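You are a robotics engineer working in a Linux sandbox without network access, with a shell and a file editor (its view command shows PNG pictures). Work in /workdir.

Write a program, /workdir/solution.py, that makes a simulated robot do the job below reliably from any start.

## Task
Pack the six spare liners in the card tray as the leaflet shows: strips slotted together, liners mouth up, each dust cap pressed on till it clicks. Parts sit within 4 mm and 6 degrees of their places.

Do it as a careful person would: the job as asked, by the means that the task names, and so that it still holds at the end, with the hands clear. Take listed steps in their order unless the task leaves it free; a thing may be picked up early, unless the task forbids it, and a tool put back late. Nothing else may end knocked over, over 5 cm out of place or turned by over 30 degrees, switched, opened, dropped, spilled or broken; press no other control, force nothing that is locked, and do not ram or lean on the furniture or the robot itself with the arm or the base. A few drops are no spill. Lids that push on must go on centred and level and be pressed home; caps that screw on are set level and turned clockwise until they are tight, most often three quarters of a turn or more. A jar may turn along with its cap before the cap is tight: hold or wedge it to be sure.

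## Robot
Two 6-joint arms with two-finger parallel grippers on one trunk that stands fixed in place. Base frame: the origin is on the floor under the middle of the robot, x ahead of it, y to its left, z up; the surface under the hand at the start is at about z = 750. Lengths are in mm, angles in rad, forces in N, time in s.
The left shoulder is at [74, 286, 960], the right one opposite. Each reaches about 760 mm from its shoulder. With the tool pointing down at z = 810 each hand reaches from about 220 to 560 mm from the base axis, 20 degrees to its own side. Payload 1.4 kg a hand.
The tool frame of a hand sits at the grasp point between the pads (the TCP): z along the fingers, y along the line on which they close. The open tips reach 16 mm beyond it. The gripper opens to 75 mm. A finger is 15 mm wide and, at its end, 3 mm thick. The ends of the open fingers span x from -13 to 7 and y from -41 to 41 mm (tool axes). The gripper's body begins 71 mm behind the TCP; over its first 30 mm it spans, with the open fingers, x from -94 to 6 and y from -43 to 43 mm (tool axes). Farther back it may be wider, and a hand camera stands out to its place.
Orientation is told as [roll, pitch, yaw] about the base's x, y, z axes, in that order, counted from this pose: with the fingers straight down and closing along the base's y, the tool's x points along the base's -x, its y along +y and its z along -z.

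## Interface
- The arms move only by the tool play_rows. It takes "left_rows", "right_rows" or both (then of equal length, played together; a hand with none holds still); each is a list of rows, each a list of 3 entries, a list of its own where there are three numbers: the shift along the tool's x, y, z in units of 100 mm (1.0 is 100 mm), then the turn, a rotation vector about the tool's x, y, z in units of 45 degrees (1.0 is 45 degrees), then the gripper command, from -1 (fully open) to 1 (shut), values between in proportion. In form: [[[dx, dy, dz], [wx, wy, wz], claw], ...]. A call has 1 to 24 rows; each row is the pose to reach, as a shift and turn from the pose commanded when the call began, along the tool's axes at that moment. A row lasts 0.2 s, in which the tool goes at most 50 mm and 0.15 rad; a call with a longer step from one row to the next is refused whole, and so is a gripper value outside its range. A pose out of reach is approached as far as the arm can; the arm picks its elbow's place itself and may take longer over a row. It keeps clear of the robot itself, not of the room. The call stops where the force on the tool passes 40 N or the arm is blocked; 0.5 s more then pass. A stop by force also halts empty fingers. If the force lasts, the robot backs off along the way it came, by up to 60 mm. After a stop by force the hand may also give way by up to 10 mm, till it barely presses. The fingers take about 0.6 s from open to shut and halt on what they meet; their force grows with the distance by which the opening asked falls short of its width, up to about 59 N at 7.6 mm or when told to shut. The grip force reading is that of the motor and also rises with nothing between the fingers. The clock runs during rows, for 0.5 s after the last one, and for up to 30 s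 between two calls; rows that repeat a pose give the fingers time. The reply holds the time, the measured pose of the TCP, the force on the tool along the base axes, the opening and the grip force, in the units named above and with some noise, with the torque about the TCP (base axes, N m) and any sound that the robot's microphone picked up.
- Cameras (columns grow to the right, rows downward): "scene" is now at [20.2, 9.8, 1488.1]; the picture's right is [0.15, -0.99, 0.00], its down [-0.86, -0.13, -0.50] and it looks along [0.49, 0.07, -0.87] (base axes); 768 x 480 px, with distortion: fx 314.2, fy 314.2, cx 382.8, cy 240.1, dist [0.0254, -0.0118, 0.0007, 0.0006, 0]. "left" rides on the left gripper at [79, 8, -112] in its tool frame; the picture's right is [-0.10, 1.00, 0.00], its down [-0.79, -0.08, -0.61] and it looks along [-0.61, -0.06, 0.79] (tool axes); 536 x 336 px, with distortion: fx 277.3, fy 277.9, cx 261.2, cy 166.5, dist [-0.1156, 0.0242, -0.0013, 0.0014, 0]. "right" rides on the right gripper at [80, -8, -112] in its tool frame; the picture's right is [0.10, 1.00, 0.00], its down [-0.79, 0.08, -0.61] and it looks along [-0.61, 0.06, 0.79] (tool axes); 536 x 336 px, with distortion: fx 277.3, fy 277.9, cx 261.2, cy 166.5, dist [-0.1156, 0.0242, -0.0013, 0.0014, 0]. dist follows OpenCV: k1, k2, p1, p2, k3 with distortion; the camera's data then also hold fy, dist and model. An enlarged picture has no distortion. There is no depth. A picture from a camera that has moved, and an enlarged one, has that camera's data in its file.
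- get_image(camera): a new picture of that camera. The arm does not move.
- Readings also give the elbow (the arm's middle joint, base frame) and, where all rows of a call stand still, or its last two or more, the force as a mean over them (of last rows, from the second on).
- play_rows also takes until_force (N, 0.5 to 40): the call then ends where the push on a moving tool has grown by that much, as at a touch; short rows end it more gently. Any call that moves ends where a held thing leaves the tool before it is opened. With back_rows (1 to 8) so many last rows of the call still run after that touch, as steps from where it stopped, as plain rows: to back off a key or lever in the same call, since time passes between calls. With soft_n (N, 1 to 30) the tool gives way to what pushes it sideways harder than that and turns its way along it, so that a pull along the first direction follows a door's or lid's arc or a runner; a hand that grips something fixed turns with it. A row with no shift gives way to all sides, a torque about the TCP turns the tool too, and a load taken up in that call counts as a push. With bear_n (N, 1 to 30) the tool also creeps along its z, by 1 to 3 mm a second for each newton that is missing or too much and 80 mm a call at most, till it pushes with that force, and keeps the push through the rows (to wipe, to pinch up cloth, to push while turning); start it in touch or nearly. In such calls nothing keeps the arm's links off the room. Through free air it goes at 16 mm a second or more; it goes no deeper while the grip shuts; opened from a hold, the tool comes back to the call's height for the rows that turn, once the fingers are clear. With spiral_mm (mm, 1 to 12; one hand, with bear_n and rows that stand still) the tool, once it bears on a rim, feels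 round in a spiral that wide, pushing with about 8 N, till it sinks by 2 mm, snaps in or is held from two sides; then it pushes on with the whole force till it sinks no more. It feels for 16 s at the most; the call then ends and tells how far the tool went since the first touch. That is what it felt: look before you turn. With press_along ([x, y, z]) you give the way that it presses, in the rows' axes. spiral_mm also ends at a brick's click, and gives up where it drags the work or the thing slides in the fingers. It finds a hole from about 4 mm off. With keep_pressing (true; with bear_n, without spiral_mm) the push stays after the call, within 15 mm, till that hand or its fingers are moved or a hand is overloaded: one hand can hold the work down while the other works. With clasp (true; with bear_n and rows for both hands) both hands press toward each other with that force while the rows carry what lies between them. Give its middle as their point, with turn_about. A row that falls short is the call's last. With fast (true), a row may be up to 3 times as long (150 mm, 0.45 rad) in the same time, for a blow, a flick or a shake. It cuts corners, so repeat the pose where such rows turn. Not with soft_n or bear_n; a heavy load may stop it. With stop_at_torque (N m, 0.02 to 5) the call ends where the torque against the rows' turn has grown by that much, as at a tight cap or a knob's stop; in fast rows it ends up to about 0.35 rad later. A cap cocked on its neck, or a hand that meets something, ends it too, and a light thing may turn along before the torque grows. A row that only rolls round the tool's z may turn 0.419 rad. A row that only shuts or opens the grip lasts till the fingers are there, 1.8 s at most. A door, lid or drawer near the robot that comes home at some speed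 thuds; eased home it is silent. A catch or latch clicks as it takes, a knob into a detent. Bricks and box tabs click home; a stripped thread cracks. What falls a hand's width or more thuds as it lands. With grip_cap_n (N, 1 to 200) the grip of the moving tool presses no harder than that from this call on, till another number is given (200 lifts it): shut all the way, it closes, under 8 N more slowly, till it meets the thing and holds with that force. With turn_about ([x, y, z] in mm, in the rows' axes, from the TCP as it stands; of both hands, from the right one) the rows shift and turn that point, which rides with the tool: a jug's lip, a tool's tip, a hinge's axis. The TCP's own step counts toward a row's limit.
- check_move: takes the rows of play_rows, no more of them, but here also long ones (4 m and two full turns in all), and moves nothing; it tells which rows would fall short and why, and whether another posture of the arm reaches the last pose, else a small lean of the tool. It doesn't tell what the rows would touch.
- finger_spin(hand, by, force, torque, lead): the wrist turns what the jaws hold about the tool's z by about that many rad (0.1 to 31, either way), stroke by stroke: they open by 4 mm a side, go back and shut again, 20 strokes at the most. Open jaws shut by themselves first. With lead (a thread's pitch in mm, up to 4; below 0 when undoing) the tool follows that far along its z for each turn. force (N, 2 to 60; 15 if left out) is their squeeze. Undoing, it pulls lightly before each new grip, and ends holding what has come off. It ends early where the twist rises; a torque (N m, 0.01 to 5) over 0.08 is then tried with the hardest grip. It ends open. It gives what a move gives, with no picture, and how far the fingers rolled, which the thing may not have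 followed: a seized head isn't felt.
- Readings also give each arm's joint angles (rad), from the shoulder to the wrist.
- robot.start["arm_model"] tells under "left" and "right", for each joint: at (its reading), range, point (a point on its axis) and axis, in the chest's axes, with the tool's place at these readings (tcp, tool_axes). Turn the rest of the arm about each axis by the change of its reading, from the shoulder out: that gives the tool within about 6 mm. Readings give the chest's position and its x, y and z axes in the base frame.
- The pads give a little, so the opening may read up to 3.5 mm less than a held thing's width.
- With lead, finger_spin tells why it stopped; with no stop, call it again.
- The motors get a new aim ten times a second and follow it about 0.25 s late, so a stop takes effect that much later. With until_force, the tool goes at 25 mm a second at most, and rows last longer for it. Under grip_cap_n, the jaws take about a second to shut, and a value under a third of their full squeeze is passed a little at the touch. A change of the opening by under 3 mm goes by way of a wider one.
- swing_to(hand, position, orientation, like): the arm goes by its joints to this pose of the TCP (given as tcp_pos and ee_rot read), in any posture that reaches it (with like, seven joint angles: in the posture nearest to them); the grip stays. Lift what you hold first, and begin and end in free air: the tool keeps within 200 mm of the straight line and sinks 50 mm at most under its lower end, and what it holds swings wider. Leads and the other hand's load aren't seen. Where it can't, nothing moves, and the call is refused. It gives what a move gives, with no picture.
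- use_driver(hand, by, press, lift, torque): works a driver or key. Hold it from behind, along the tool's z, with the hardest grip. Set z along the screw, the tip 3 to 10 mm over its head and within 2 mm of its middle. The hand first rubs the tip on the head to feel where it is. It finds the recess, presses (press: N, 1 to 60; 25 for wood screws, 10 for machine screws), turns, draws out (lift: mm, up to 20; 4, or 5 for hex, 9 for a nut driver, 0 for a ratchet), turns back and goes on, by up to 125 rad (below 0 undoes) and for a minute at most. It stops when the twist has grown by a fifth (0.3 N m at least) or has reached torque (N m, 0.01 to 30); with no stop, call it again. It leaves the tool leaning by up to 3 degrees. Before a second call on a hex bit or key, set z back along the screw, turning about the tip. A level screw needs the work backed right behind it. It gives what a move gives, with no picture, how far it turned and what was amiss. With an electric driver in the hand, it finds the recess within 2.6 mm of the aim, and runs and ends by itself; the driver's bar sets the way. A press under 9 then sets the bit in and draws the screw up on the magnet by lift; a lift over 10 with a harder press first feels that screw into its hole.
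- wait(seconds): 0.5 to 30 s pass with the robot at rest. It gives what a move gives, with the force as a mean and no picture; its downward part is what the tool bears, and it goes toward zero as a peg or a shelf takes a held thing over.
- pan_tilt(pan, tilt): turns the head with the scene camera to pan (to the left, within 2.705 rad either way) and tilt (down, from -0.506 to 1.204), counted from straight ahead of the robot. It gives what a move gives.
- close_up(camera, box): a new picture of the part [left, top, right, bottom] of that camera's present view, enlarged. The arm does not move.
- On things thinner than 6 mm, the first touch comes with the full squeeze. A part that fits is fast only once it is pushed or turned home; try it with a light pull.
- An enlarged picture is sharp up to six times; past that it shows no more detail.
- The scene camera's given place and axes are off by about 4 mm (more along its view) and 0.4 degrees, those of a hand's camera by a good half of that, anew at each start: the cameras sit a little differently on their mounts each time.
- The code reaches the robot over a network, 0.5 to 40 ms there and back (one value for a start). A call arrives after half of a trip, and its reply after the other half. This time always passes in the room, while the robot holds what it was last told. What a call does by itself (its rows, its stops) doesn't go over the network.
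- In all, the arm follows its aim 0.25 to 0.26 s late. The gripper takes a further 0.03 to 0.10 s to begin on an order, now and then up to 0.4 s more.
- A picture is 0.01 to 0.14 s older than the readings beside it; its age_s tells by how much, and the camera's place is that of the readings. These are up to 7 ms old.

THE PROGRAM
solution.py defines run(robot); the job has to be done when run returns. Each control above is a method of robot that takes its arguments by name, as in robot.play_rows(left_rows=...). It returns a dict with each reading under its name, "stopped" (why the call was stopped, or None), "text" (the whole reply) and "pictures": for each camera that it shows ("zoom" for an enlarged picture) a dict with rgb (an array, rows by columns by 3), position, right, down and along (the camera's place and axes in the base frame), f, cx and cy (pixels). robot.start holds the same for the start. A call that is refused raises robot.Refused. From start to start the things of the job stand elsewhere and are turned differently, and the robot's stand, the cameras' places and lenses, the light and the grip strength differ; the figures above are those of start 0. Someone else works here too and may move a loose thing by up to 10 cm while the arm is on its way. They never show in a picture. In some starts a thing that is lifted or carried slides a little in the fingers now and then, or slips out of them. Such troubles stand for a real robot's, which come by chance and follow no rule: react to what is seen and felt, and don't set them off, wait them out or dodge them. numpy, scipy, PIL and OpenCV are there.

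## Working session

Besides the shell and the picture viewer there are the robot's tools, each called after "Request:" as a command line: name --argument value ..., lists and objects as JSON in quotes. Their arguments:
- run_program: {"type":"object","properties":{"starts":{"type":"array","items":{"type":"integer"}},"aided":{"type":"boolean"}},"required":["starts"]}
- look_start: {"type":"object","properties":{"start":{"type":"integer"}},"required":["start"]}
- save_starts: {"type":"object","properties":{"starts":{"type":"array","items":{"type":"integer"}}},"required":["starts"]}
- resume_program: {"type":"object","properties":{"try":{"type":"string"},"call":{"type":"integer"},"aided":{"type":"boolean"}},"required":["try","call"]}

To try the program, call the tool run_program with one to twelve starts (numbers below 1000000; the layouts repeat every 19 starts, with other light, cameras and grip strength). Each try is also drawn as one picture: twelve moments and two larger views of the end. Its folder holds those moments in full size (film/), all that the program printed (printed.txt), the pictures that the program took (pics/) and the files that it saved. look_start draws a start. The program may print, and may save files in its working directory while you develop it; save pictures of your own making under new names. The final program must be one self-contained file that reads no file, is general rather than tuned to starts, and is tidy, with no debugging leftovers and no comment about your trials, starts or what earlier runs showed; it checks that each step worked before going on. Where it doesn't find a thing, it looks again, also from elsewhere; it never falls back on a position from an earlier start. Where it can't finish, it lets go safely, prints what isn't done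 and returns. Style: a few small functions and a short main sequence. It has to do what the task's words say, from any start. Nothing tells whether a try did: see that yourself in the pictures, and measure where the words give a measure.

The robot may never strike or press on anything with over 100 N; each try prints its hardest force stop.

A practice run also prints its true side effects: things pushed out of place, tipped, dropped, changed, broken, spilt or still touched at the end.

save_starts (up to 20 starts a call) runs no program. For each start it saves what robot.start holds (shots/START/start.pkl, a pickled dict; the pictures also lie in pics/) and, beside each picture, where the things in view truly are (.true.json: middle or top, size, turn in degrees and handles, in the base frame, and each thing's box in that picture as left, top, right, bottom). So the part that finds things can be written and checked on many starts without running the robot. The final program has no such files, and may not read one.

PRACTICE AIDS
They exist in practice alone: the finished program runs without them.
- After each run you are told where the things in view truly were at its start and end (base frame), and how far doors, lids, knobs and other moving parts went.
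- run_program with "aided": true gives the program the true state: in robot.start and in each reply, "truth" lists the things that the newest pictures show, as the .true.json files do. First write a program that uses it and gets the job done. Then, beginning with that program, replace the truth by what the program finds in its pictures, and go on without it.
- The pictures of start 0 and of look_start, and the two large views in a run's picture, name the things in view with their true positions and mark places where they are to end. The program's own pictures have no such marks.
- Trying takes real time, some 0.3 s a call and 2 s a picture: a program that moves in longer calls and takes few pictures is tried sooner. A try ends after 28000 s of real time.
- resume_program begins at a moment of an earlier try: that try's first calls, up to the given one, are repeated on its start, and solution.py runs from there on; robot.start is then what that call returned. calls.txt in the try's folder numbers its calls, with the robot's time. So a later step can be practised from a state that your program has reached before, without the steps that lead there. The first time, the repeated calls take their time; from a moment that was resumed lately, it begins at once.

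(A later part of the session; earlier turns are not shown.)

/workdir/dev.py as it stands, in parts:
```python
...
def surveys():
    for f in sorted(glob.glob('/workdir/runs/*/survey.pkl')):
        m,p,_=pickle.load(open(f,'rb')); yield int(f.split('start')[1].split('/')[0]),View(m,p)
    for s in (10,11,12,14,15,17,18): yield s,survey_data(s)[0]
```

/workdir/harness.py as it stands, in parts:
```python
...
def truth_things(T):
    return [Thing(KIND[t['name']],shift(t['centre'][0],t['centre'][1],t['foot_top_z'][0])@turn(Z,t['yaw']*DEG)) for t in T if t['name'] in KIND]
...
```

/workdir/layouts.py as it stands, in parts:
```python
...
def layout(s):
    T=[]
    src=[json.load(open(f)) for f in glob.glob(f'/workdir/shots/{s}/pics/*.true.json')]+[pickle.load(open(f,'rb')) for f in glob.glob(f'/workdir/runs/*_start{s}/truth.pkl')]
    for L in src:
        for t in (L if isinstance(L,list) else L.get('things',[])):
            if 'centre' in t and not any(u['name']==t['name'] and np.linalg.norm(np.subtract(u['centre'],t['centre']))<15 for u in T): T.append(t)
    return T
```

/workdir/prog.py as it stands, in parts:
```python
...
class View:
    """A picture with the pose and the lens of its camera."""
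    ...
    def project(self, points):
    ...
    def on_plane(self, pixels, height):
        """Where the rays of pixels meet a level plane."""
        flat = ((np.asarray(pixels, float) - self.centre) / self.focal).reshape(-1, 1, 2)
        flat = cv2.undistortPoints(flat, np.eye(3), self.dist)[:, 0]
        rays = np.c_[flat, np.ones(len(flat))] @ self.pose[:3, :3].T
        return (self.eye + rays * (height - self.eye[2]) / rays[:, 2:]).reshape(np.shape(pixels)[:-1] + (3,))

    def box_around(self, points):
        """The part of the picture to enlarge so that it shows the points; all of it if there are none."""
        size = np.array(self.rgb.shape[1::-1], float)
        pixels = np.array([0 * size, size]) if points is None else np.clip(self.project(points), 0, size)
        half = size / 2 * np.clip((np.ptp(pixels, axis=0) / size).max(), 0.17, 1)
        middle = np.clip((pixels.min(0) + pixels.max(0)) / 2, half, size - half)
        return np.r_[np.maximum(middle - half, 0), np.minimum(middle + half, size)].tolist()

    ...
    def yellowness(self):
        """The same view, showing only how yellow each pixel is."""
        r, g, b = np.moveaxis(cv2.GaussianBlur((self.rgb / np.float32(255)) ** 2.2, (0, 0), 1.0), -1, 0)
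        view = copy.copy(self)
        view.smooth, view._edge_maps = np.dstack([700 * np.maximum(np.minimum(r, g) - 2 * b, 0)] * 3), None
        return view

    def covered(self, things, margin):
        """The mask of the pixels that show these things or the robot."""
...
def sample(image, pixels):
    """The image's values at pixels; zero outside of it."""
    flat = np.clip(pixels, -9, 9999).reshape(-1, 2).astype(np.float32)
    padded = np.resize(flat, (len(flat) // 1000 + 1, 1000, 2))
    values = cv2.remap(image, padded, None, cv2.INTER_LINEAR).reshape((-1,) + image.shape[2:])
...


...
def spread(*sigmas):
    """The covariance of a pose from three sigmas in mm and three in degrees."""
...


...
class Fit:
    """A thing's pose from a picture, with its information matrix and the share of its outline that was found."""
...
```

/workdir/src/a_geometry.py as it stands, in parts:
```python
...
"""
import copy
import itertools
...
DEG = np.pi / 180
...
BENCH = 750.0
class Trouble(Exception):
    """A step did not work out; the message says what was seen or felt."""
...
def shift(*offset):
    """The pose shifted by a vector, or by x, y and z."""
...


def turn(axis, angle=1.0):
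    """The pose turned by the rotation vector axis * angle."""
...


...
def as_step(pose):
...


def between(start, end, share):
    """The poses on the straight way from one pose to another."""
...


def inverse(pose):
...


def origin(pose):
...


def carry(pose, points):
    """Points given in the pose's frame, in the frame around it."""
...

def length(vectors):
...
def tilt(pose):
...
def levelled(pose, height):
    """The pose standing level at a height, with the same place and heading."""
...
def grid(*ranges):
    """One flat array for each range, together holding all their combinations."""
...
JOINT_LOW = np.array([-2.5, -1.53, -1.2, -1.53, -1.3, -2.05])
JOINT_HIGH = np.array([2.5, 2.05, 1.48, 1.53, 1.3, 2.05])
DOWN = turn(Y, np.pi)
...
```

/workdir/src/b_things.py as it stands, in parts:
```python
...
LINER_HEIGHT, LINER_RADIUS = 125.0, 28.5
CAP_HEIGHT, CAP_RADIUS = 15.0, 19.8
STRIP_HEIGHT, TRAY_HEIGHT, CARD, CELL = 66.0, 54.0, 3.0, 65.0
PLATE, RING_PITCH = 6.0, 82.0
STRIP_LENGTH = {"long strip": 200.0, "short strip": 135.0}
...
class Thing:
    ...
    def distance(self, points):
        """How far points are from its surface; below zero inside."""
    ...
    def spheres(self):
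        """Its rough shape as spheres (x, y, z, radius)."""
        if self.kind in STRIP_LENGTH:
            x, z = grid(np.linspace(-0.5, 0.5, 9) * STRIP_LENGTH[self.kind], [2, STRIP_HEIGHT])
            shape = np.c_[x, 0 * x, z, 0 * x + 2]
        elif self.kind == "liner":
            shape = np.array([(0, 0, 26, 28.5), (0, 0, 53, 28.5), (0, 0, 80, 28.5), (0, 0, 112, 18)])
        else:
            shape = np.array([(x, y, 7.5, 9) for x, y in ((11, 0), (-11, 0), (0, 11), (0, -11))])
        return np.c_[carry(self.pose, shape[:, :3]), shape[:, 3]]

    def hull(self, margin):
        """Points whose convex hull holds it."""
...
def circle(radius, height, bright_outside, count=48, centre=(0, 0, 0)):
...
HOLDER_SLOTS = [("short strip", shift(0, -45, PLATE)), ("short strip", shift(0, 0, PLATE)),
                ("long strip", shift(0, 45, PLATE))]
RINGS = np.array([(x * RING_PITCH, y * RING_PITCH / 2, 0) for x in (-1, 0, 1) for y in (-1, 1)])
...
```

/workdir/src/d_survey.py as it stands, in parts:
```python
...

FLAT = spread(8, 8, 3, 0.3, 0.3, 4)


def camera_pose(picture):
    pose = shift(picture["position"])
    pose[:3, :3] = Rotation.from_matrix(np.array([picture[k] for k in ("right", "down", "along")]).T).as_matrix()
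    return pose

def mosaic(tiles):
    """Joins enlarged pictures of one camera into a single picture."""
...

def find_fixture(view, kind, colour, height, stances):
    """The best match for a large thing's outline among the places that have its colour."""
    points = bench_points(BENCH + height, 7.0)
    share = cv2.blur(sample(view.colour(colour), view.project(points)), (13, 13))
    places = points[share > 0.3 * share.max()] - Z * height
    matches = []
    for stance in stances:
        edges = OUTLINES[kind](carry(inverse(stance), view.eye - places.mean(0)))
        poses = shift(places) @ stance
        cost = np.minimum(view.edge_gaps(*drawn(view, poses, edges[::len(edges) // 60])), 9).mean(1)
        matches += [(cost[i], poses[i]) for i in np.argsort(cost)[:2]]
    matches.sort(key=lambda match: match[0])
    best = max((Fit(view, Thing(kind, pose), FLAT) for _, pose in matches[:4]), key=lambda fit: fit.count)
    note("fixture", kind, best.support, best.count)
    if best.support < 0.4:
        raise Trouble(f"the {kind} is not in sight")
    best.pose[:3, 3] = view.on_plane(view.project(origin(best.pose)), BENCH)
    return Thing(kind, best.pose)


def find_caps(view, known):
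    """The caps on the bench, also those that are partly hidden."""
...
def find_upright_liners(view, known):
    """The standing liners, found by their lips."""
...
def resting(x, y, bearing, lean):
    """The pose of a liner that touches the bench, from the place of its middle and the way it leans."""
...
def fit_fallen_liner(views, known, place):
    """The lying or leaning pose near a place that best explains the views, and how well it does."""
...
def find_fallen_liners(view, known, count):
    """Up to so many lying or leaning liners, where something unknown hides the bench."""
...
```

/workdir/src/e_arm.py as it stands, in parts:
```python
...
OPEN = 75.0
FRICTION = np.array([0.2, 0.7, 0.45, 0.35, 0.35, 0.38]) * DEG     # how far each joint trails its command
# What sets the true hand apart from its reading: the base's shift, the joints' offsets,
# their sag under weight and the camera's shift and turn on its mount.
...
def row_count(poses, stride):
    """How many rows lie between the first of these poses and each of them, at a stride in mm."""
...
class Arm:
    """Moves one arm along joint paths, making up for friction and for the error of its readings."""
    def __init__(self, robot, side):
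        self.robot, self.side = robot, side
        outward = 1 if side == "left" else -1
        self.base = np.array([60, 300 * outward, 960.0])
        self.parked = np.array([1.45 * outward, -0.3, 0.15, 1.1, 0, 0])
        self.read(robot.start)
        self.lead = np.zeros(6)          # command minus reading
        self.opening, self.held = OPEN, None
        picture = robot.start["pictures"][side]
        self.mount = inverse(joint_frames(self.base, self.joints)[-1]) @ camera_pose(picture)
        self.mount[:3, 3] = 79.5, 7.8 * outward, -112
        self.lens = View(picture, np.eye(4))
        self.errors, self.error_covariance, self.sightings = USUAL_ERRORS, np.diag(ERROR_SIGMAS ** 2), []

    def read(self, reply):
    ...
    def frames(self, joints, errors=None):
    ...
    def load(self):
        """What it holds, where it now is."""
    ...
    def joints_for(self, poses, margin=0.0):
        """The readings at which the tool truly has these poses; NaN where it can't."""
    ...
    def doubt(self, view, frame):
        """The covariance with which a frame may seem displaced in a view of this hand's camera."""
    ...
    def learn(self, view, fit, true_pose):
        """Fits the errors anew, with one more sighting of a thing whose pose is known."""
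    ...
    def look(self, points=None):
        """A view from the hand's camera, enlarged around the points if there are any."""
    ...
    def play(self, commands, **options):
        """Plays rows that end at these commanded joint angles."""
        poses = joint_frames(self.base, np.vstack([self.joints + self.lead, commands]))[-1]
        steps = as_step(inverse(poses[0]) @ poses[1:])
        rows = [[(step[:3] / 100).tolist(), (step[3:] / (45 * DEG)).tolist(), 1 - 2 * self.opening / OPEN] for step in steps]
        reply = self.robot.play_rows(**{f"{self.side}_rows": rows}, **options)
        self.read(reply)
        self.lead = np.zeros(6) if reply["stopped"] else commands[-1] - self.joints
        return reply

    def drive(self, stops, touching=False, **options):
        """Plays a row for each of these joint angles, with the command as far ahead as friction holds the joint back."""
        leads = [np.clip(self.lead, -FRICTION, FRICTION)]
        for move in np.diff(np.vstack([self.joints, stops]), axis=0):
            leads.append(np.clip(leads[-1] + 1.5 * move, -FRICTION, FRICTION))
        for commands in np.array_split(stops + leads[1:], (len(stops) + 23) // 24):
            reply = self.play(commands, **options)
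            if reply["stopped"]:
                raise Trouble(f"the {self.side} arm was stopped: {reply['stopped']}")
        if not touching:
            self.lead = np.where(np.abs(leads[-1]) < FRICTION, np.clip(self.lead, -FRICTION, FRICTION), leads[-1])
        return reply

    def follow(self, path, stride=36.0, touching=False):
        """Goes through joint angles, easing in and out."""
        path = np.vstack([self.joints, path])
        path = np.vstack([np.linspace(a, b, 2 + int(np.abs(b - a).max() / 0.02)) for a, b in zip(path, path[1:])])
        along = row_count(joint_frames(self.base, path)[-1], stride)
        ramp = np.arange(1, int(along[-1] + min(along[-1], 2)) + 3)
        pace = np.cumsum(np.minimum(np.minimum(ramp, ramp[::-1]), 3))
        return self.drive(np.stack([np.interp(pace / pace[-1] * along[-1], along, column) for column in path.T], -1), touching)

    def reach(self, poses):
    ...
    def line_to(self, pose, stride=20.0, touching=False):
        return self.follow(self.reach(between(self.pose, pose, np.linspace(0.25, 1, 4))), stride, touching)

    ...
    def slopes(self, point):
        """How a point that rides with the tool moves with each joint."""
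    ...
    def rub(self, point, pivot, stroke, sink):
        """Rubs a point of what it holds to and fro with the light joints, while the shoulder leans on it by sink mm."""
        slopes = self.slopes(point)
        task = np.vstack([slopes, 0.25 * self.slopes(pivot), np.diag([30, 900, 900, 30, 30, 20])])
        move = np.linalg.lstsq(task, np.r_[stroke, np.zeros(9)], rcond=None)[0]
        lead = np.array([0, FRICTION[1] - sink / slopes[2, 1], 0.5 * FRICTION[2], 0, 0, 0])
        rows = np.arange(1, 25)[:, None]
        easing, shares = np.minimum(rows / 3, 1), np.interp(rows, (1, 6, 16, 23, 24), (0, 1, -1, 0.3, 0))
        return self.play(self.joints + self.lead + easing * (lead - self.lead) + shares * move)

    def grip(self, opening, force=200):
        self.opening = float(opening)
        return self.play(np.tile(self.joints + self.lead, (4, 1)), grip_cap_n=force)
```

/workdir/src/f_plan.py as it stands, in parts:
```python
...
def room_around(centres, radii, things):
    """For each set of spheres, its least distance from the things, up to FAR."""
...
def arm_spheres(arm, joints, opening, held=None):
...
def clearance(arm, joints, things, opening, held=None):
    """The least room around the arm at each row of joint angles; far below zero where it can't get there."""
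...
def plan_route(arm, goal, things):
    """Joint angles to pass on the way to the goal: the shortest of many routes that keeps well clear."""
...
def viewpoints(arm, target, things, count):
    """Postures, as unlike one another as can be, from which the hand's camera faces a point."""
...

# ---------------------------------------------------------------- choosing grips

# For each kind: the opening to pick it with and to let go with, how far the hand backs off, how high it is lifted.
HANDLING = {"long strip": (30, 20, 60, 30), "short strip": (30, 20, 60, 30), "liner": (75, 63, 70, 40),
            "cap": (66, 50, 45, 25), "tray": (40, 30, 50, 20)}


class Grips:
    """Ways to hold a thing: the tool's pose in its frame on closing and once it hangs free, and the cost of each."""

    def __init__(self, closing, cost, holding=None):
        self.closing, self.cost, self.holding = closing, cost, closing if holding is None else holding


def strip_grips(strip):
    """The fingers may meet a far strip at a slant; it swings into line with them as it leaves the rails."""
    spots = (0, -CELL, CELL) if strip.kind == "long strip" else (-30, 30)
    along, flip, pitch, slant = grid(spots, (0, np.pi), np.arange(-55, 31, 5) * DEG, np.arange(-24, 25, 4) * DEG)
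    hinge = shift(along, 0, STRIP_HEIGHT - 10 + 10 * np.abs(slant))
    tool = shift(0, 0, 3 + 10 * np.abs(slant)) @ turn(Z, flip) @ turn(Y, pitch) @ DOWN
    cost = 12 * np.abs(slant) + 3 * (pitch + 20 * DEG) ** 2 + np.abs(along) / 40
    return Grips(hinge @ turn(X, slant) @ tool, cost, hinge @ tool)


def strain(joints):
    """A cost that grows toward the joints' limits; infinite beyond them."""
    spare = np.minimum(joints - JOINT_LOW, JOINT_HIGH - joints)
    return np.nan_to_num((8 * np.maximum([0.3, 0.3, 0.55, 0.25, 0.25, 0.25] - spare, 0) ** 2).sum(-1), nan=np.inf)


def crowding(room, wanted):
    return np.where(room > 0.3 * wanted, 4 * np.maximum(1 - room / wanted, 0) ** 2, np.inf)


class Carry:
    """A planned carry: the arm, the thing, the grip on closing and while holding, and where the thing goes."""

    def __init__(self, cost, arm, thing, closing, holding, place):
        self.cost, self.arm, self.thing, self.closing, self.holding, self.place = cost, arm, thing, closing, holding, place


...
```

View /workdir/v/a.png

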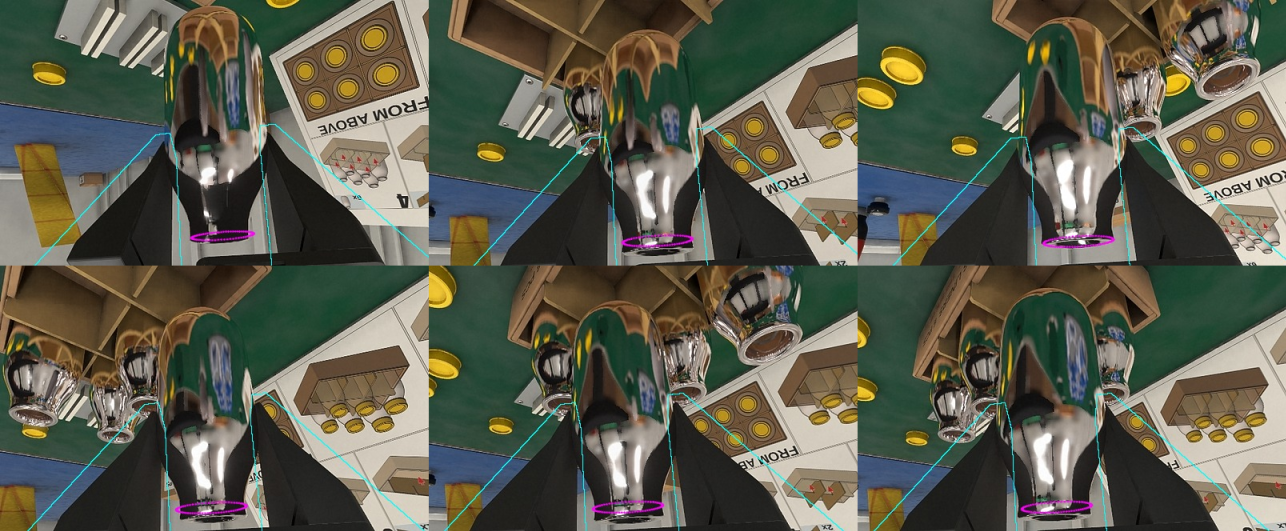

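```bash
cd /workdir && python3 - <<'E'
s=open('src/f_plan.py').read()
s=s[:s.index('# ---------------------------------------------------------------- choosing grips')]+'''# ---------------------------------------------------------------- choosing grips

# The opening to pick a thing with and to let go with, the width it reads when held, how far
# the hand stands back before and after, how high it lifts and from how high it comes down.
Handling = collections.namedtuple("Handling", "opening release width back lift drop")
HANDLING = {"long strip": Handling(30, 20, 3, 60, 30, 95), "short strip": Handling(30, 20, 3, 60, 30, 95),
            "liner": Handling(75, 63, 55.5, 90, 40, 88), "cap": Handling(66, 50, 38.5, 50, 25, 40),
            "tray": Handling(34, 26, 7, 55, 0, 0)}
SPINS = np.arange(-180, 180, 15) * DEG

# Ways to hold a thing: the tool's pose in its frame on closing and once it hangs free, and the cost of each.
Grips = collections.namedtuple("Grips", "closing holding cost")
Carry = collections.namedtuple("Carry", "cost arm thing closing holding place", defaults=(None,) * 5)
NO_CARRY = Carry(np.inf)


def strip_grips(strip):
    """The fingers may meet a far strip at a slant; it swings into line with them as it leaves the rails."""
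    spots = (0, -CELL, CELL) if strip.kind == "long strip" else (-30, 30)
    along, flip, pitch, slant = grid(spots, (0, np.pi), np.arange(-55, 31, 5) * DEG, np.arange(-24, 25, 4) * DEG)
    hinge = shift(along, 0, STRIP_HEIGHT - 10 + 10 * np.abs(slant))
    tool = shift(0, 0, 3 + 10 * np.abs(slant)) @ turn(Z, flip) @ turn(Y, pitch) @ DOWN
    cost = 12 * np.abs(slant) + 3 * (pitch + 20 * DEG) ** 2 + np.abs(along) / 40
    return Grips(hinge @ turn(X, slant) @ tool, hinge @ tool, cost)


def round_grips(height, spin, pitch, depth, cost):
    """Grips across a round thing, which touch it depth mm beyond the tool's point."""
    tool = shift(0, 0, height) @ turn(Z, spin) @ turn(Y, pitch) @ DOWN @ shift(0, 0, -depth)
    return Grips(tool, tool, cost)


def liner_grips(liner):
    if tilt(liner.pose) < 10 * DEG:
        spin, pitch = grid(SPINS, np.arange(-55, 1, 5) * DEG)
        return round_grips(80, spin, pitch, 6, (pitch + 15 * DEG) ** 2)
    height, side, roll, pitch = grid((45, 78), (0, np.pi), np.arange(-20, 21, 10) * DEG, np.arange(-145, 146, 10) * DEG)
    return round_grips(height, side + roll, pitch, 4, np.abs(roll) + 0.3 * np.abs(pitch))


def cap_grips(cap):
    spin, pitch = grid(SPINS, np.arange(-50, 6, 5) * DEG)
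    return round_grips(9, spin, pitch, 11, 3 * (pitch + 12 * DEG) ** 2)


def tray_grips(tray):
    walls = np.array([shift(x, 67.5, 53) for x in (-CELL, 0, CELL)] + [shift(100, y, 53) @ turn(Z, 90 * DEG) for y in (-32, 32)])
    side, wall, flip, pitch = grid((0, np.pi), range(len(walls)), (0, np.pi), np.arange(-50, 21, 10) * DEG)
    tool = turn(Z, side) @ walls[wall] @ turn(Z, flip) @ turn(Y, pitch) @ DOWN
    return Grips(tool, tool, pitch ** 2)


GRIPS = {"long strip": strip_grips, "short strip": strip_grips, "liner": liner_grips, "cap": cap_grips, "tray": tray_grips}


def strain(joints):
    """A cost that grows toward the joints' limits; infinite beyond them."""
    spare = np.minimum(joints - JOINT_LOW, JOINT_HIGH - joints)
    return np.nan_to_num((8 * np.maximum([0.3, 0.3, 0.55, 0.25, 0.25, 0.25] - spare, 0) ** 2).sum(-1), nan=np.inf)


def crowding(room, wanted):
    return np.where(room > 0.3 * wanted, 4 * np.maximum(1 - room / wanted, 0) ** 2, np.inf)


def cheapest(carries):
    return min(carries, key=lambda plan: plan.cost, default=NO_CARRY)


def usable_grips(arm, thing, others):
    """The grips with which the arm can pick the thing up, or the one by which it already holds it."""
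    if thing is arm.held:
        return Grips(inverse(thing.pose)[None], inverse(thing.pose)[None], np.zeros(1))
    way, grips = HANDLING[thing.kind], GRIPS[thing.kind](thing)
    picks = thing.pose @ grips.closing
    joints = arm.joints_for(np.array([picks, picks @ shift(0, 0, -way.back), shift(0, 0, way.lift) @ picks]), 0.04)
    cost = grips.cost + strain(joints).max(0)
    able = cost < np.inf
    cost[able] += crowding(clearance(arm, joints[:, able], others, way.opening).min(0), 14)
    cost[able] += crowding(clearance(arm, joints[0, able], [thing], way.opening), 4)
    best = np.argsort(cost)[:min(200, (cost < np.inf).sum())]
    return Grips(grips.closing[best], grips.holding[best], cost[best])


def plan_carry(arm, thing, others, places, place_costs=0.0):
    """The cheapest way for an arm to take a thing to one of the places."""
    way, grips = HANDLING[thing.kind], usable_grips(arm, thing, others)
    grip, place = grid(range(len(grips.cost)), range(len(places)))
    if not len(grip):
        return NO_CARRY
    tools = places[place] @ grips.holding[grip]
    joints = arm.joints_for(np.array([tools, tools @ shift(0, 0, -way.back), shift(0, 0, way.drop) @ tools]), 0.06)
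    cost = grips.cost[grip] + (place_costs + np.zeros(len(places)))[place] + strain(joints).max(0)
    order = np.argsort(cost)[:(cost < np.inf).sum()]
    best = NO_CARRY
    for batch in np.array_split(order, len(order) // 150 + 1):
        if not len(batch) or best.cost < cost[batch[0]] + 0.2:
            break
        total = cost[batch] + crowding(clearance(arm, joints[:, batch], others, way.release).min(0), 9)
        i = batch[total.argmin()]
        best = cheapest([best, Carry(total.min(), arm, thing, grips.closing[grip[i]], grips.holding[grip[i]], places[place[i]])])
    return best
'''
open('src/f_plan.py','w').write(s)
s=open('src/a_geometry.py').read().replace("import copy","import collections\nimport copy"); open('src/a_geometry.py','w').write(s)

s=open('src/e_arm.py').read()
s=s.replace('''# What sets the true hand''','''STIFFNESS = np.array([80, 80, 80, 10, 10, 10]) * 1e3             # N mm per rad
# What sets the true hand''')
s=s.replace('''        self.opening, self.held = OPEN, None
''','''        self.opening, self.held, self.clicked = OPEN, None, False
''')
s=s.replace('''        self.lead = np.zeros(6) if reply["stopped"] else commands[-1] - self.joints
        return reply
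''','''        self.lead = np.zeros(6) if reply["stopped"] else commands[-1] - self.joints
        self.clicked |= any(sound in reply["text"].partition("heard:")[2] for sound in ("snap", "click"))
        if reply["stopped"]:
            raise Trouble(f"the {self.side} arm {reply['stopped']}")
''')
s=s.replace('''            reply = self.play(commands, **options)
            if reply["stopped"]:
                raise Trouble(f"the {self.side} arm was stopped: {reply['stopped']}")
''','''            self.play(commands)
''').replace("def drive(self, stops, touching=False, **options)","def drive(self, stops, touching)").replace('''leads[-1])
        return reply
''','''leads[-1])
''').replace("        return self.drive(","        self.drive(").replace("        return self.follow(self.reach(between","        self.follow(self.reach(between").replace("        return self.play(","        self.play(")
s=s.replace('''    def grip(self''','''    def press(self, point, force):
        """Bends the soft joints by just so much that a point riding with the tool presses down with this force."""
        lead = self.slopes(point).T @ (-force * Z) / STIFFNESS
        self.play(self.joints + np.linspace(self.lead, lead + np.clip(lead, -FRICTION, FRICTION), 6)[1:])

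    def grip(self''')
open('src/e_arm.py','w').write(s)

s=open('src/b_things.py').read()
s=s.replace('''        elif self.kind == "liner":
            shape''','''        elif self.kind == "tray":
            rim = [(x, y) for x, y in zip(*grid(np.linspace(-100, 100, 13), np.linspace(-67.5, 67.5, 9))) if abs(x) > 99 or abs(y) > 67]
            shape = np.array([(x, y, z, 4) for x, y in rim for z in (5, 30, 50)])
        elif self.kind == "liner":
            shape''')
open('src/b_things.py','w').write(s)
E
cat > src/g_cell.py <<'E'


# ---------------------------------------------------------------- the workplace

def note(*a, **k):
    pass


# Where the parts belong, in the tray's frame and in the leaflet's order.
CELLS = [shift(x * CELL, y * CELL / 2, CARD) for x in (-1, 0, 1) for y in (-1, 1)]
SEATS = {"long strip": [shift(0, 0, CARD)],
         "short strip": [shift(x * CELL / 2, 0, CARD) @ turn(Z, 90 * DEG) for x in (1, -1)],
         "liner": CELLS,
         "cap": [at @ shift(0, 0, LINER_HEIGHT - CAP_DEPTH) for at in CELLS]}
BOTH_WAYS = turn(Z, np.array([0, np.pi]))
WORK_AREA = np.array([(200, 680, 0), (280, 680, 125), (820, 680, 125), (190, -560, 0), (800, -450, 0)]) + BENCH * Z


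class Cell:
    """The robot and what it knows of the things on the bench."""

    def __init__(self, robot):
        self.robot = robot
        self.arms = [Arm(robot, "left"), Arm(robot, "right")]
        self.head = self.tray = self.holder = self.rack = None
        self.fixed = [Thing("trunk", shift(0, 0, BENCH)), Thing("clutter", shift(800, -560, BENCH))]
        self.loose, self.packed = [], []       # packed things have their pose in the tray's frame

    @property
    def contents(self):
        return [Thing(thing.kind, self.tray.pose @ thing.pose) for thing in self.packed]

    def things(self, but=None):
        return [thing for thing in self.fixed + self.loose + [self.tray] + self.contents if thing is not but]

    def free_seats(self, kind):
        return [seat for seat in SEATS[kind] if not any(thing.pose is seat for thing in self.packed)]

    # ---- moving about

    def park(self, arm):
        if np.abs(arm.joints - arm.parked).max() > 0.15:
            arm.follow(plan_route(arm, arm.parked, self.things()))

    def travel(self, arm, joints):
        """Parks the other arm and takes this one to a posture, the last stretch after a fresh reading."""
        self.park(self.arms[arm is self.arms[0]])
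        route = np.vstack([arm.joints, plan_route(arm, joints, self.things())])
        route = np.vstack([np.linspace(a, b, 30) for a, b in zip(route, route[1:])])
        remaining = row_count(arm.frames(route[::-1])[-1], 1.0)[::-1]
        if remaining[0] > 120:
            arm.follow(route[remaining > 40])
            route = route[remaining <= 40]
        arm.follow(route, 20)

    # ---- looking with the head

    def head_view(self, picture):
        """A view from the head, blind where the arms are."""
        view = View(picture, self.head.pose)
        for arm in self.arms:
            centres, radii = arm_spheres(arm, arm.joints, arm.width)
            for pixel, size in zip(view.project(centres), (radii + 7) * view.focal[0] / length(centres - view.eye)):
                cv2.circle(view.blind, tuple(pixel.astype(int).tolist()), int(size), 1, -1)
        return view

    def enlarge(self, box):
        return self.robot.close_up(camera="scene", box=[float(edge) for edge in box])["pictures"]["zoom"]

    def head_look(self, points):
        return self.head_view(self.enlarge(self.head.box_around(points)))

    def overview(self):
        """The whole bench, joined from six enlarged pictures."""
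        full = np.array(self.head.rgb.shape[1::-1])
        pixels = np.clip(self.head.project(WORK_AREA), 1, full - 1)
        size = full * (np.ptp(pixels, axis=0) / full / [3, 2]).max() * 1.06
        low, high = np.minimum(pixels.min(0), full - size - 1), np.maximum(pixels.max(0) - size, 0)
        corners = np.stack(grid(np.linspace(low[0], high[0], 3), (low[1], high[1])), -1)
        return mosaic([self.enlarge(np.r_[corner, corner + size]) for corner in corners])

    def first_survey(self):
        """Swings the arms aside and finds everything."""
        for arm in self.arms:
            arm.follow([np.r_[arm.joints[0], arm.parked[1:]], arm.parked])
        self.robot.pan_tilt(pan=0.12, tilt=0.95)
        picture = self.robot.get_image(camera="scene")["pictures"]["scene"]
        self.head = View(picture, camera_pose(picture))
        overview = self.overview()
        rough = find_fixture(self.head_view(overview), "tray")
        height = Fit(self.head_look(rough.hull(20)), rough, spread(8, 8, 10, 0.3, 0.3, 2)).pose[2, 3]
        self.head = View(picture, shift(0, 0, BENCH - height) @ self.head.pose)
        view = self.head_view(overview)
        self.tray, self.holder, self.rack, leaflet = (find_fixture(view, kind) for kind in ("tray", "holder", "rack", "leaflet"))
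        self.fixed += [self.holder, self.rack, leaflet]
        self.loose = [Thing(kind, self.holder.pose @ slot) for kind, slot in HOLDER_SLOTS]
        self.take_stock(view)

    def survey(self):
        """Parks the arms and finds the loose things anew."""
        for arm in self.arms:
            self.park(arm)
        view = self.head_view(self.overview())
        if not self.track_tray(view):
            self.tray.pose = nearest_turn(find_fixture(view, "tray", self.contents).pose, self.tray.pose)
        self.take_stock(view)

    def track_tray(self, view=None):
        """Follows a small shift of the tray; False if the head doesn't see it there."""
        view = view or self.head_look(self.tray.hull(30))
        others = self.things(but=self.tray) + [arm.load for arm in self.arms if arm.held]
        fit = Fit(view, self.tray, spread(6, 6, 0.1, 0.05, 0.05, 3), others)
        note("headtray", view, fit, self.tray, others)
        if fit.support < 0.6 or fit.count < 50:
            return False
        self.tray.pose = levelled(fit.pose, BENCH)
        return True

    def take_stock(self, view):
        """Finds the liners and caps, and keeps in mind those that are now hidden."""
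        before, self.loose = self.loose, [thing for thing in self.loose if thing.kind in STRIP_LENGTH]
        for liner in find_upright_liners(view, self.things()):
            lip = view.project(carry(liner.pose, LINER_HEIGHT * Z))
            raised = view.on_plane(lip, BENCH + PLATE + LINER_HEIGHT) - LINER_HEIGHT * Z
            if length(carry(self.rack.pose, RINGS + PLATE * Z) - raised).min() < 20:
                liner.pose = shift(raised)
            if length(origin(self.tray.pose @ np.array(CELLS)) - raised).min() > 35:
                self.loose.append(liner)
            self.packed += [Thing("liner", seat) for seat in self.free_seats("liner") if length(origin(self.tray.pose @ seat) - raised) < 12]
        self.loose += find_caps(view, self.things())
        self.loose += find_fallen_liners(view, self.things(), self.missing("liner"))
        hidden = view.covered(self.things(), 8)
        for thing in before:
            unseen = all(length(origin(other.pose - thing.pose)) > 30 for other in self.loose if other.kind == thing.kind)
            if self.missing(thing.kind) > 0 and unseen and sample(hidden, view.project(thing.hull(0).mean(0))):
                self.loose.append(thing)
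        note("stock", view, self)

    def missing(self, kind):
        known = self.loose + self.packed + [arm.held for arm in self.arms if arm.held]
        return len(SEATS[kind]) - sum(thing.kind == kind for thing in known)

    # ---- looking with the hands

    def calibrate(self, arm):
        """Learns the errors of an arm's readings from views of the tray."""
        for joints in viewpoints(arm, carry(self.tray.pose, 40 * Z), self.things(), 7):
            self.travel(arm, joints)
            view = arm.look()
            fit = Fit(view, self.tray, 2 * arm.doubt(view, self.tray.pose), self.things(but=self.tray))
            note("cal", view, fit, self.tray)
            if fit.support > 0.6:
                arm.learn(view, fit, self.tray.pose)
        if len(arm.sightings) < 4:
            raise Trouble(f"the {arm.side} hand's camera did not find the tray")

    def see_tray(self, arm, view=None):
        """The tray's pose as this hand now sees it."""
        view = view or arm.look()
        others = self.things(but=self.tray) + ([arm.load] if arm.held else [])
        for play in (3, 12):
            fit = Fit(view, self.tray, 2 * arm.doubt(view, self.tray.pose) + spread(play, play, 1, 0.2, 0.2, play / 2), others)
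            note("tray", view, fit, self.tray, others)
            if fit.support > 0.65 and fit.count > 40:
                self.tray.pose = levelled(fit.pose, BENCH)
                return fit.pose
        raise Trouble("the tray is not where it was")

    def see(self, arm, thing):
        """A thing's pose as this hand now sees it."""
        if thing is self.tray:
            return self.see_tray(arm)
        view = arm.look(None if thing.kind in STRIP_LENGTH else thing.hull(25))
        view = view.yellowness() if thing.kind == "cap" else view
        play = spread(5, 5, 1, 0.5, 0.1, 0.5) if tilt(thing.pose) < 10 * DEG else spread(2, 2, 2, 2, 0.5, 0)
        fit = Fit(view, thing, arm.doubt(view, thing.pose) + play, self.things(but=thing))
        note("see", view, fit, thing, self.things(but=thing))
        if fit.support < 0.5 or fit.count < 20:
            raise Trouble(f"a {thing.kind} is not where it was")
        return fit.pose

    def study(self, arm, liner):
        """Settles how a fallen liner lies, from several views of the hand."""
        middle, views = liner.hull(0).mean(0), []
        for joints in viewpoints(arm, middle, self.things(), 3):
            self.travel(arm, joints)
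            views.append(arm.look(liner.hull(50)))
        if views:
            pose, score = fit_fallen_liner(views, self.things(but=liner), middle)
            note("study", views, pose, score)
            if score < 0.6:
                raise Trouble("a fallen liner is not where it was")
            liner.pose = pose


def nearest_turn(pose, like):
    """The pose or its half turn, whichever is nearer to another."""
    return pose @ BOTH_WAYS[int(pose[:3, 0] @ like[:3, 0] < 0)]


# ---------------------------------------------------------------- choosing what to carry where

REGRIP = 2.0       # the cost of setting a thing down on the way


def stances(kind, pose):
    """All poses in which a part looks the same as in this one."""
    return pose @ (BOTH_WAYS if kind in STRIP_LENGTH else turn(Z, SPINS))


def direct_carry(cell, thing, place, others):
    arms = [arm for arm in cell.arms if arm.held is thing] or cell.arms
    return cheapest(plan_carry(arm, thing, others, stances(thing.kind, place)) for arm in arms)


def free_spots(others, radius, count):
    """Places on the bench that are well apart and have the most room around them, at least this radius."""
    spots = np.stack(grid(np.arange(270, 540, 20), np.arange(-330, 540, 20), [BENCH]), -1)
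    room = np.min([thing.distance(spots + 10 * Z) for thing in others], 0)
    order = np.argsort(length(spots[:, :2] - [370, 100]) / 8 - np.minimum(room, radius + 60))
    spots, chosen = spots[order[room[order] > radius]], []
    while len(spots) and len(chosen) < count:
        chosen.append(spots[0])
        spots = spots[length(spots - spots[0]) > 85]
    return chosen


def staged_carry(cell, thing, place, others):
    """The cheapest way to set a thing down on the bench where it can be gripped better."""
    arms = [arm for arm in cell.arms if arm.held is thing] or cell.arms
    stops = []
    for spot in free_spots(others, 50, 7):
        onward = direct_carry(cell, Thing(thing.kind, shift(spot)), place, others).cost
        stops += [(pose, REGRIP + onward) for pose in stances(thing.kind, shift(spot))]
    for spot, bearing in itertools.product(free_spots(others, 80, 4) if thing.kind == "liner" else [], SPINS[::2]):
        lying = Thing("liner", resting(spot[0], spot[1], bearing, np.pi / 2))
        grips = usable_grips(cell.arms[int(spot[1] < 0)], lying, others)
        stops.append((lying.pose, 2 * REGRIP + grips.cost[grips.holding[:, 2, 2] < -0.5].min(initial=np.inf)))
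    poses, costs = (np.array([stop[i] for stop in stops if stop[1] < np.inf]) for i in (0, 1))
    return cheapest(plan_carry(arm, thing, others, poses, costs) for arm in arms)


def choose_carry(cell, things, place):
    """The carry that best brings one of the things toward a place. Far liners go first, while the hand has room to lean."""
    def urgency(plan):
        return plan.cost - (origin(plan.thing.pose)[0] / 200 if plan.thing and plan.thing.kind == "liner" else 0)

    best = min((direct_carry(cell, thing, place, cell.things(but=thing)) for thing in things), key=urgency)
    if best.cost > REGRIP + 1 and things[0].kind not in STRIP_LENGTH:
        for thing in sorted(things, key=lambda thing: origin(thing.pose)[0]):
            staged = staged_carry(cell, thing, place, cell.things(but=thing))
            if staged.cost < np.inf:
                return cheapest([best, staged])
    return best


def plan_drag(cell, goal):
    """The cheapest way to slide the tray to a pose."""
    plans, others = [], cell.things(but=cell.tray)
    way = between(cell.tray.pose, goal, np.linspace(0.2, 1, 5))
    for arm in cell.arms:
        grips = usable_grips(arm, cell.tray, others)
        for grip, cost in zip(grips.closing, grips.cost):
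            joints = arm.joints_for(np.vstack([way @ grip, [goal @ grip @ shift(0, 0, -HANDLING["tray"].back)]]), 0.06)
            room = clearance(arm, joints, cell.fixed + cell.loose, HANDLING["tray"].release).min()
            plans.append(Carry(cost + strain(joints).max() + crowding(room, 20), arm, cell.tray, grip, grip, goal))
    return cheapest(plans)


def drag_for_strips(cell):
    """A drag of the tray to where the strips are much easier to put in, if there is one."""
    x, y, yaw = grid(np.arange(-120, 31, 15), np.arange(-135, 61, 15), np.arange(-30, 31, 10) * DEG)
    goals = shift(x, y, 0) @ cell.tray.pose @ turn(Z, yaw)
    effort = np.hypot(x, y) / 200 + np.abs(yaw) / 2
    cost = effort + 0.7 * (effort > 0)
    arm = cell.arms[int(cell.holder.pose[1, 3] < 0)]
    for strip in (thing for thing in cell.loose if thing.kind in STRIP_LENGTH):
        grips = usable_grips(arm, strip, cell.things(but=strip))
        holds, first = np.unique(grips.holding[:60].round(6), axis=0, return_index=True)
        for seat in SEATS[strip.kind]:
            tools = (goals @ seat)[:, None, None] @ BOTH_WAYS[:, None] @ holds
            joints = arm.joints_for(np.array([tools, shift(0, 0, HANDLING[strip.kind].drop) @ tools]), 0.06)
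            cost += (2 * strain(joints).max(0) + grips.cost[first]).min((1, 2), initial=50) / len(SEATS[strip.kind])
    rim, others = Thing("tray", np.eye(4)).spheres(), cell.fixed + cell.loose
    for i in np.argsort(cost):
        if effort[i] == 0:
            break
        way = carry(between(cell.tray.pose, goals[i], np.linspace(0, 1, 9)), rim[:, :3])
        rooms = np.array([room_around(way, rim[:, 3], [other]) for other in others])
        if (rooms >= np.minimum(rooms[:, :1] - 0.5, 12)).all():
            plan = plan_drag(cell, goals[i])
            if plan.cost < 3:
                return plan
    return NO_CARRY
E
python3 - <<'E'
s=open('/workdir/src/d_survey.py').read()
s=s.replace('''def find_fixture(view, kind, colour, height, stances):
    """The best match for a large thing's outline among the places that have its colour."""
''','''def find_fixture(view, kind, others=()):
    """The best match for a large thing's outline among the places that have its colour."""
    colour, height, stances = FIXTURES[kind]
''').replace('''FLAT = spread(8, 8, 3, 0.3, 0.3, 4)
''','''FLAT = spread(8, 8, 3, 0.3, 0.3, 4)
# For each large thing: its colour, the height at which it has it, and the ways it may be turned.
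FIXTURES = {"tray": ("brown", 40, turn(Z, np.arange(0, 180, 5) * DEG)),
            "holder": ("brown", 50, turn(Z, np.arange(-120, -59, 5) * DEG)),
            "rack": ("blue", 25, turn(Z, np.arange(60, 121, 5) * DEG)),
            "leaflet": ("grey", 0, turn(Z, np.arange(-30, 31, 3) * DEG) @ turn(Y, 30 * DEG))}
''').replace("def find_fixture(view, kind, others=()):","def find_fixture(view, kind):")
open('/workdir/src/d_survey.py','w').write(s)
s=open('/workdir/src/g_cell.py').read().replace('find_fixture(view, "tray", self.contents)','find_fixture(view, "tray")'); open('/workdir/src/g_cell.py','w').write(s)
s=open('/workdir/src/b_things.py').read().replace("CAP_HEIGHT, CAP_RADIUS = 15.0, 19.8","CAP_HEIGHT, CAP_RADIUS, CAP_DEPTH = 15.0, 19.8, 8.5"); open('/workdir/src/b_things.py','w').write(s)
E
python3 build.py
cat > plan_test.py <<'E'
from dev import *
from harness import truth_things
from multiprocessing import Pool
import types
S=[s%19 for s,_ in surveys()][:17]; KN=dict(zip([0,1,2,3,4,5,6,7,8,9,10,11,12,14,15,17,18],pickle.load(open('v/known.pkl','rb'))))
BEAR={(2,375):-173,(5,630):4,(7,624):-48,(10,550):-75,(10,432):-91,(11,638):2,(12,700):0,(15,301):180,(17,504):88,(18,357):172}
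def make(s):
    cell=Cell(types.SimpleNamespace(start=pickle.load(open(f'shots/{s}/start.pkl','rb'))))
    T=[t for t in layout(s) if truth_things([t])]; things=truth_things(T)
    for t,th in zip(T,things):
        if t['tilt']>8: th.pose=resting(*t['centre'][:2],BEAR[s,t['centre'][0]]*DEG,t['tilt']*DEG)
    cell.tray=[t for t in things if t.kind=='tray'][0]; cell.loose=[t for t in things if t is not cell.tray]
    S=sorted([t for t in things if 'strip' in t.kind],key=lambda t:-t.pose[0,3]); cell.holder=Thing('holder',S[1].pose@shift(0,0,-6)); cell.fixed+=[cell.holder]
    for k in KN.get(s,[0,0])[2:4]: k.pose[2,3]=BENCH; cell.fixed.append(k)
    for a in cell.arms: a.joints=a.parked.copy()
    return cell
def pit(T): return round(np.arccos(-T[2,2])/DEG)
def one(s):
    cell=make(s); o=f'{s}:'; t0=time.process_time(); home=cell.tray.pose
    d=drag_for_strips(cell)
    if d.arm: o+=f' DRAG{d.arm.side[0]}{d.cost:.1f}{origin(d.place-home)[:2].astype(int).tolist()}{as_step(inverse(home)@d.place)[5]/DEG:.0f}'; cell.tray.pose=d.place
    for kind in SEATS:
        if kind=='liner' and d.arm:
            b=plan_drag(cell,between(home,cell.tray.pose,min(.5,25/(1+length(origin(d.place-home)))))); o+=f' BACK{b.cost:.1f}'; cell.tray.pose=b.place if b.arm else home
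        o+=' |'
        for _ in range(12):
            if not cell.free_seats(kind): break
            base=cell.arms[kind!='liner'].base
            seat=max(cell.free_seats(kind),key=lambda s:length(origin(cell.tray.pose@s)-base)); place=cell.tray.pose@seat
            p=choose_carry(cell,[t for t in cell.loose if t.kind==kind],place)
            if not p.arm: o+=f' NONE{[origin(t.pose)[:2].round().tolist() for t in cell.loose if t.kind==kind]}'; break
            o+=f' {p.arm.side[0]}{p.cost:.1f}/{pit(p.holding)}'+('f' if tilt(p.thing.pose)>.2 else '')
            if length(origin(p.place-place))<1: cell.loose.remove(p.thing); cell.packed.append(Thing(kind,seat))
            else:
                o+=f'>{"L" if tilt(p.place)>1 else ""}{p.place[0,3]:.0f},{p.place[1,3]:.0f}'; p.thing.pose=p.place
    return o+f' {time.process_time()-t0:.0f}s'
if __name__=='__main__':
    with Pool(2) as p:
        for r in p.imap(one,[int(a) for a in sys.argv[1:]] or range(19)): print(r,flush=True)
E
OMP_NUM_THREADS=1 OPENBLAS_NUM_THREADS=1 python3 plan_test.py
```

```text
0: | r0.8/20 | r0.8/20 r0.8/20 | l0.3/45 r0.2/30 l0.2/30 l0.5/40 l0.2/30 l0.2/30 | r0.0/15 r0.0/15 r0.0/15 r0.0/10 r0.2/25 r0.2/25 19s
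1: DRAGl0.0[-30, -45]-0 | r2.9/35 | r1.4/40 r1.4/40 BACK0.0 | l0.3/45 l0.3/35 l0.3/30 l0.2/30 l0.2/30 l0.2/30 | l0.0/15 l0.1/20 l0.5/35 r0.5/30 r0.5/35 l2.8/35 21s
2: DRAGl0.0[-60, -60]10 | r2.9/35 | r0.9/30 r1.4/40 BACK0.0 | l0.2/40 l0.3/35 l0.2/30 l0.2/30 l0.2/30 l2.5/65f>290,330 l0.2/30 | l0.2/25 l0.0/15 l0.5/30 r0.5/35 r0.5/35 r0.7/40 27s
3: | r0.6/30 | r1.0/35 r0.8/20 | l0.4/50 l0.3/30 l0.2/30 l0.3/30 l0.2/30 l0.2/30 | l0.2/25 r0.3/25 r0.2/25 r0.1/20 r0.1/20 r0.3/30 19s
4: DRAGl0.0[-30, -15]-10 | r5.6/35 | r1.7/40 r3.8/35 BACK0.0 | l0.2/40 l0.2/30 l1.0/55 l0.3/30 l0.2/30 l0.2/30 | l0.3/30 l0.5/35 l0.3/30 r0.3/30 r0.2/25 l2.7/50 16s
5: DRAGl0.0[-45, -45]0 | r0.6/30 | r1.6/15 r0.8/20 BACK0.0 | l0.2/35 l0.3/30 l0.3/30 l0.2/30 l0.2/30 l3.4/75f | l0.0/15 l0.1/20 r0.3/30 r0.1/20 r0.1/20 r0.0/15 31s
6: DRAGl0.0[0, 0]-20 | r0.8/20 | r0.8/25 r0.8/20 BACK0.0 | l0.3/45 l0.5/40 l0.3/30 l0.3/30 l0.3/30 l0.2/30 | l0.4/15 r0.3/25 r0.1/20 r0.0/15 r0.0/10 r1.4/40 20s
7: | r0.6/30 | r0.9/30 r0.8/20 | l0.2/35 l0.3/30 l0.2/30 l0.3/30 l0.2/30 l4.9/125f>L301,476 l2.4/55f | l0.0/10 l0.0/5 r0.3/30 r0.2/25 r0.1/20 r0.0/15 26s
8: | r2.7/25 | r0.8/20 r1.5/35 | l0.7/50 l0.3/30 l0.2/30 l0.3/30 l0.3/30 l0.2/30 | r0.3/30 r0.1/20 r0.1/20 r0.0/10 r0.2/25 r3.6/50 23s
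9: | r0.1/30 | l3.8/20 r0.8/20 | l0.2/40 l0.3/30 l0.3/30 l0.3/30 l0.2/30 l0.2/30 | l0.0/10 l0.0/15 l0.0/15 r0.2/25 r0.1/20 l0.3/30 27s
10: | l4.0/55 | r1.0/35 r0.8/25 | l0.2/35 l0.3/30 l0.3/30 l0.6/30 l2.2/25f l4.8/95f>L324,479 l2.5/45f>270,390 l0.2/30 | l0.0/10 l0.0/10 l0.0/10 l0.2/25 r0.2/25 l0.4/15 40s
11: DRAGl0.0[-30, -30]-0 | r0.5/40 | r1.1/40 r0.8/25 BACK0.0 | l0.2/40 l0.2/30 l0.2/30 l0.3/30 l0.2/30 l4.7/85f>L324,439 l2.4/55f | l0.1/20 l0.2/25 l0.2/25 l0.2/25 r0.3/30 r0.5/35 29s
12: | r2.8/30 | r4.5/40 r1.7/20 | l0.3/45 l0.2/30 l0.2/30 l0.2/30 l0.2/30 l5.8/125f>L290,272 l2.2/55f | l0.1/20 r0.4/30 r0.3/30 r0.2/25 r0.1/20 r0.0/15 28s
13: | r0.0/20 | r0.8/20 r0.8/20 | l0.2/35 l0.3/20 l0.3/30 l0.3/30 l0.4/20 l0.2/30 | r0.0/15 r0.0/10 r0.0/10 r0.1/20 r0.0/5 r0.1/5 25s
14: | r2.9/35 | r1.4/45 r1.4/40 | l0.6/50 l0.3/30 l0.6/40 l0.3/30 l0.3/30 l0.2/30 | l0.1/20 l0.2/25 r0.5/35 r0.2/25 l1.5/25 NONE[[739.0, -128.0]] 21s
15: | r0.5/40 | l1.7/45 r0.8/30 | l0.4/50 l0.3/30 l0.9/50 l0.2/30 l0.2/30 l3.0/65f>290,390 l0.2/30 | l0.0/10 l0.0/10 l0.0/15 r0.3/30 r0.3/30 l4.7/45 32s
16: | r0.8/20 | r0.8/20 r0.8/20 | l0.3/45 l0.3/35 l0.3/35 l0.3/35 l0.2/30 l0.2/30 | r0.1/20 r0.0/15 r0.0/10 r0.0/10 r0.3/5 r0.7/35 18s
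17: DRAGl0.0[-45, -30]-0 | r0.6/30 | r0.8/25 r0.8/20 BACK0.0 | l0.2/35 l0.3/35 l0.2/30 l0.3/30 r0.2/30 l4.9/105f>L239,156 l2.4/75f | l0.2/25 l0.0/15 l0.3/30 r0.3/30 r0.2/25 r0.5/35 26s
18: DRAGl0.0[-45, -45]10 | r2.7/25 | NONE[[520.0, -220.0], [565.0, -220.0]] BACK0.0 | l0.3/45 l0.2/35 l0.2/35 l0.0/20 l0.2/30 l2.5/55f>290,530 l0.2/30 | l0.3/30 l0.1/20 l0.2/25 r0.5/35 r0.2/25 r1.9/20 27s
```

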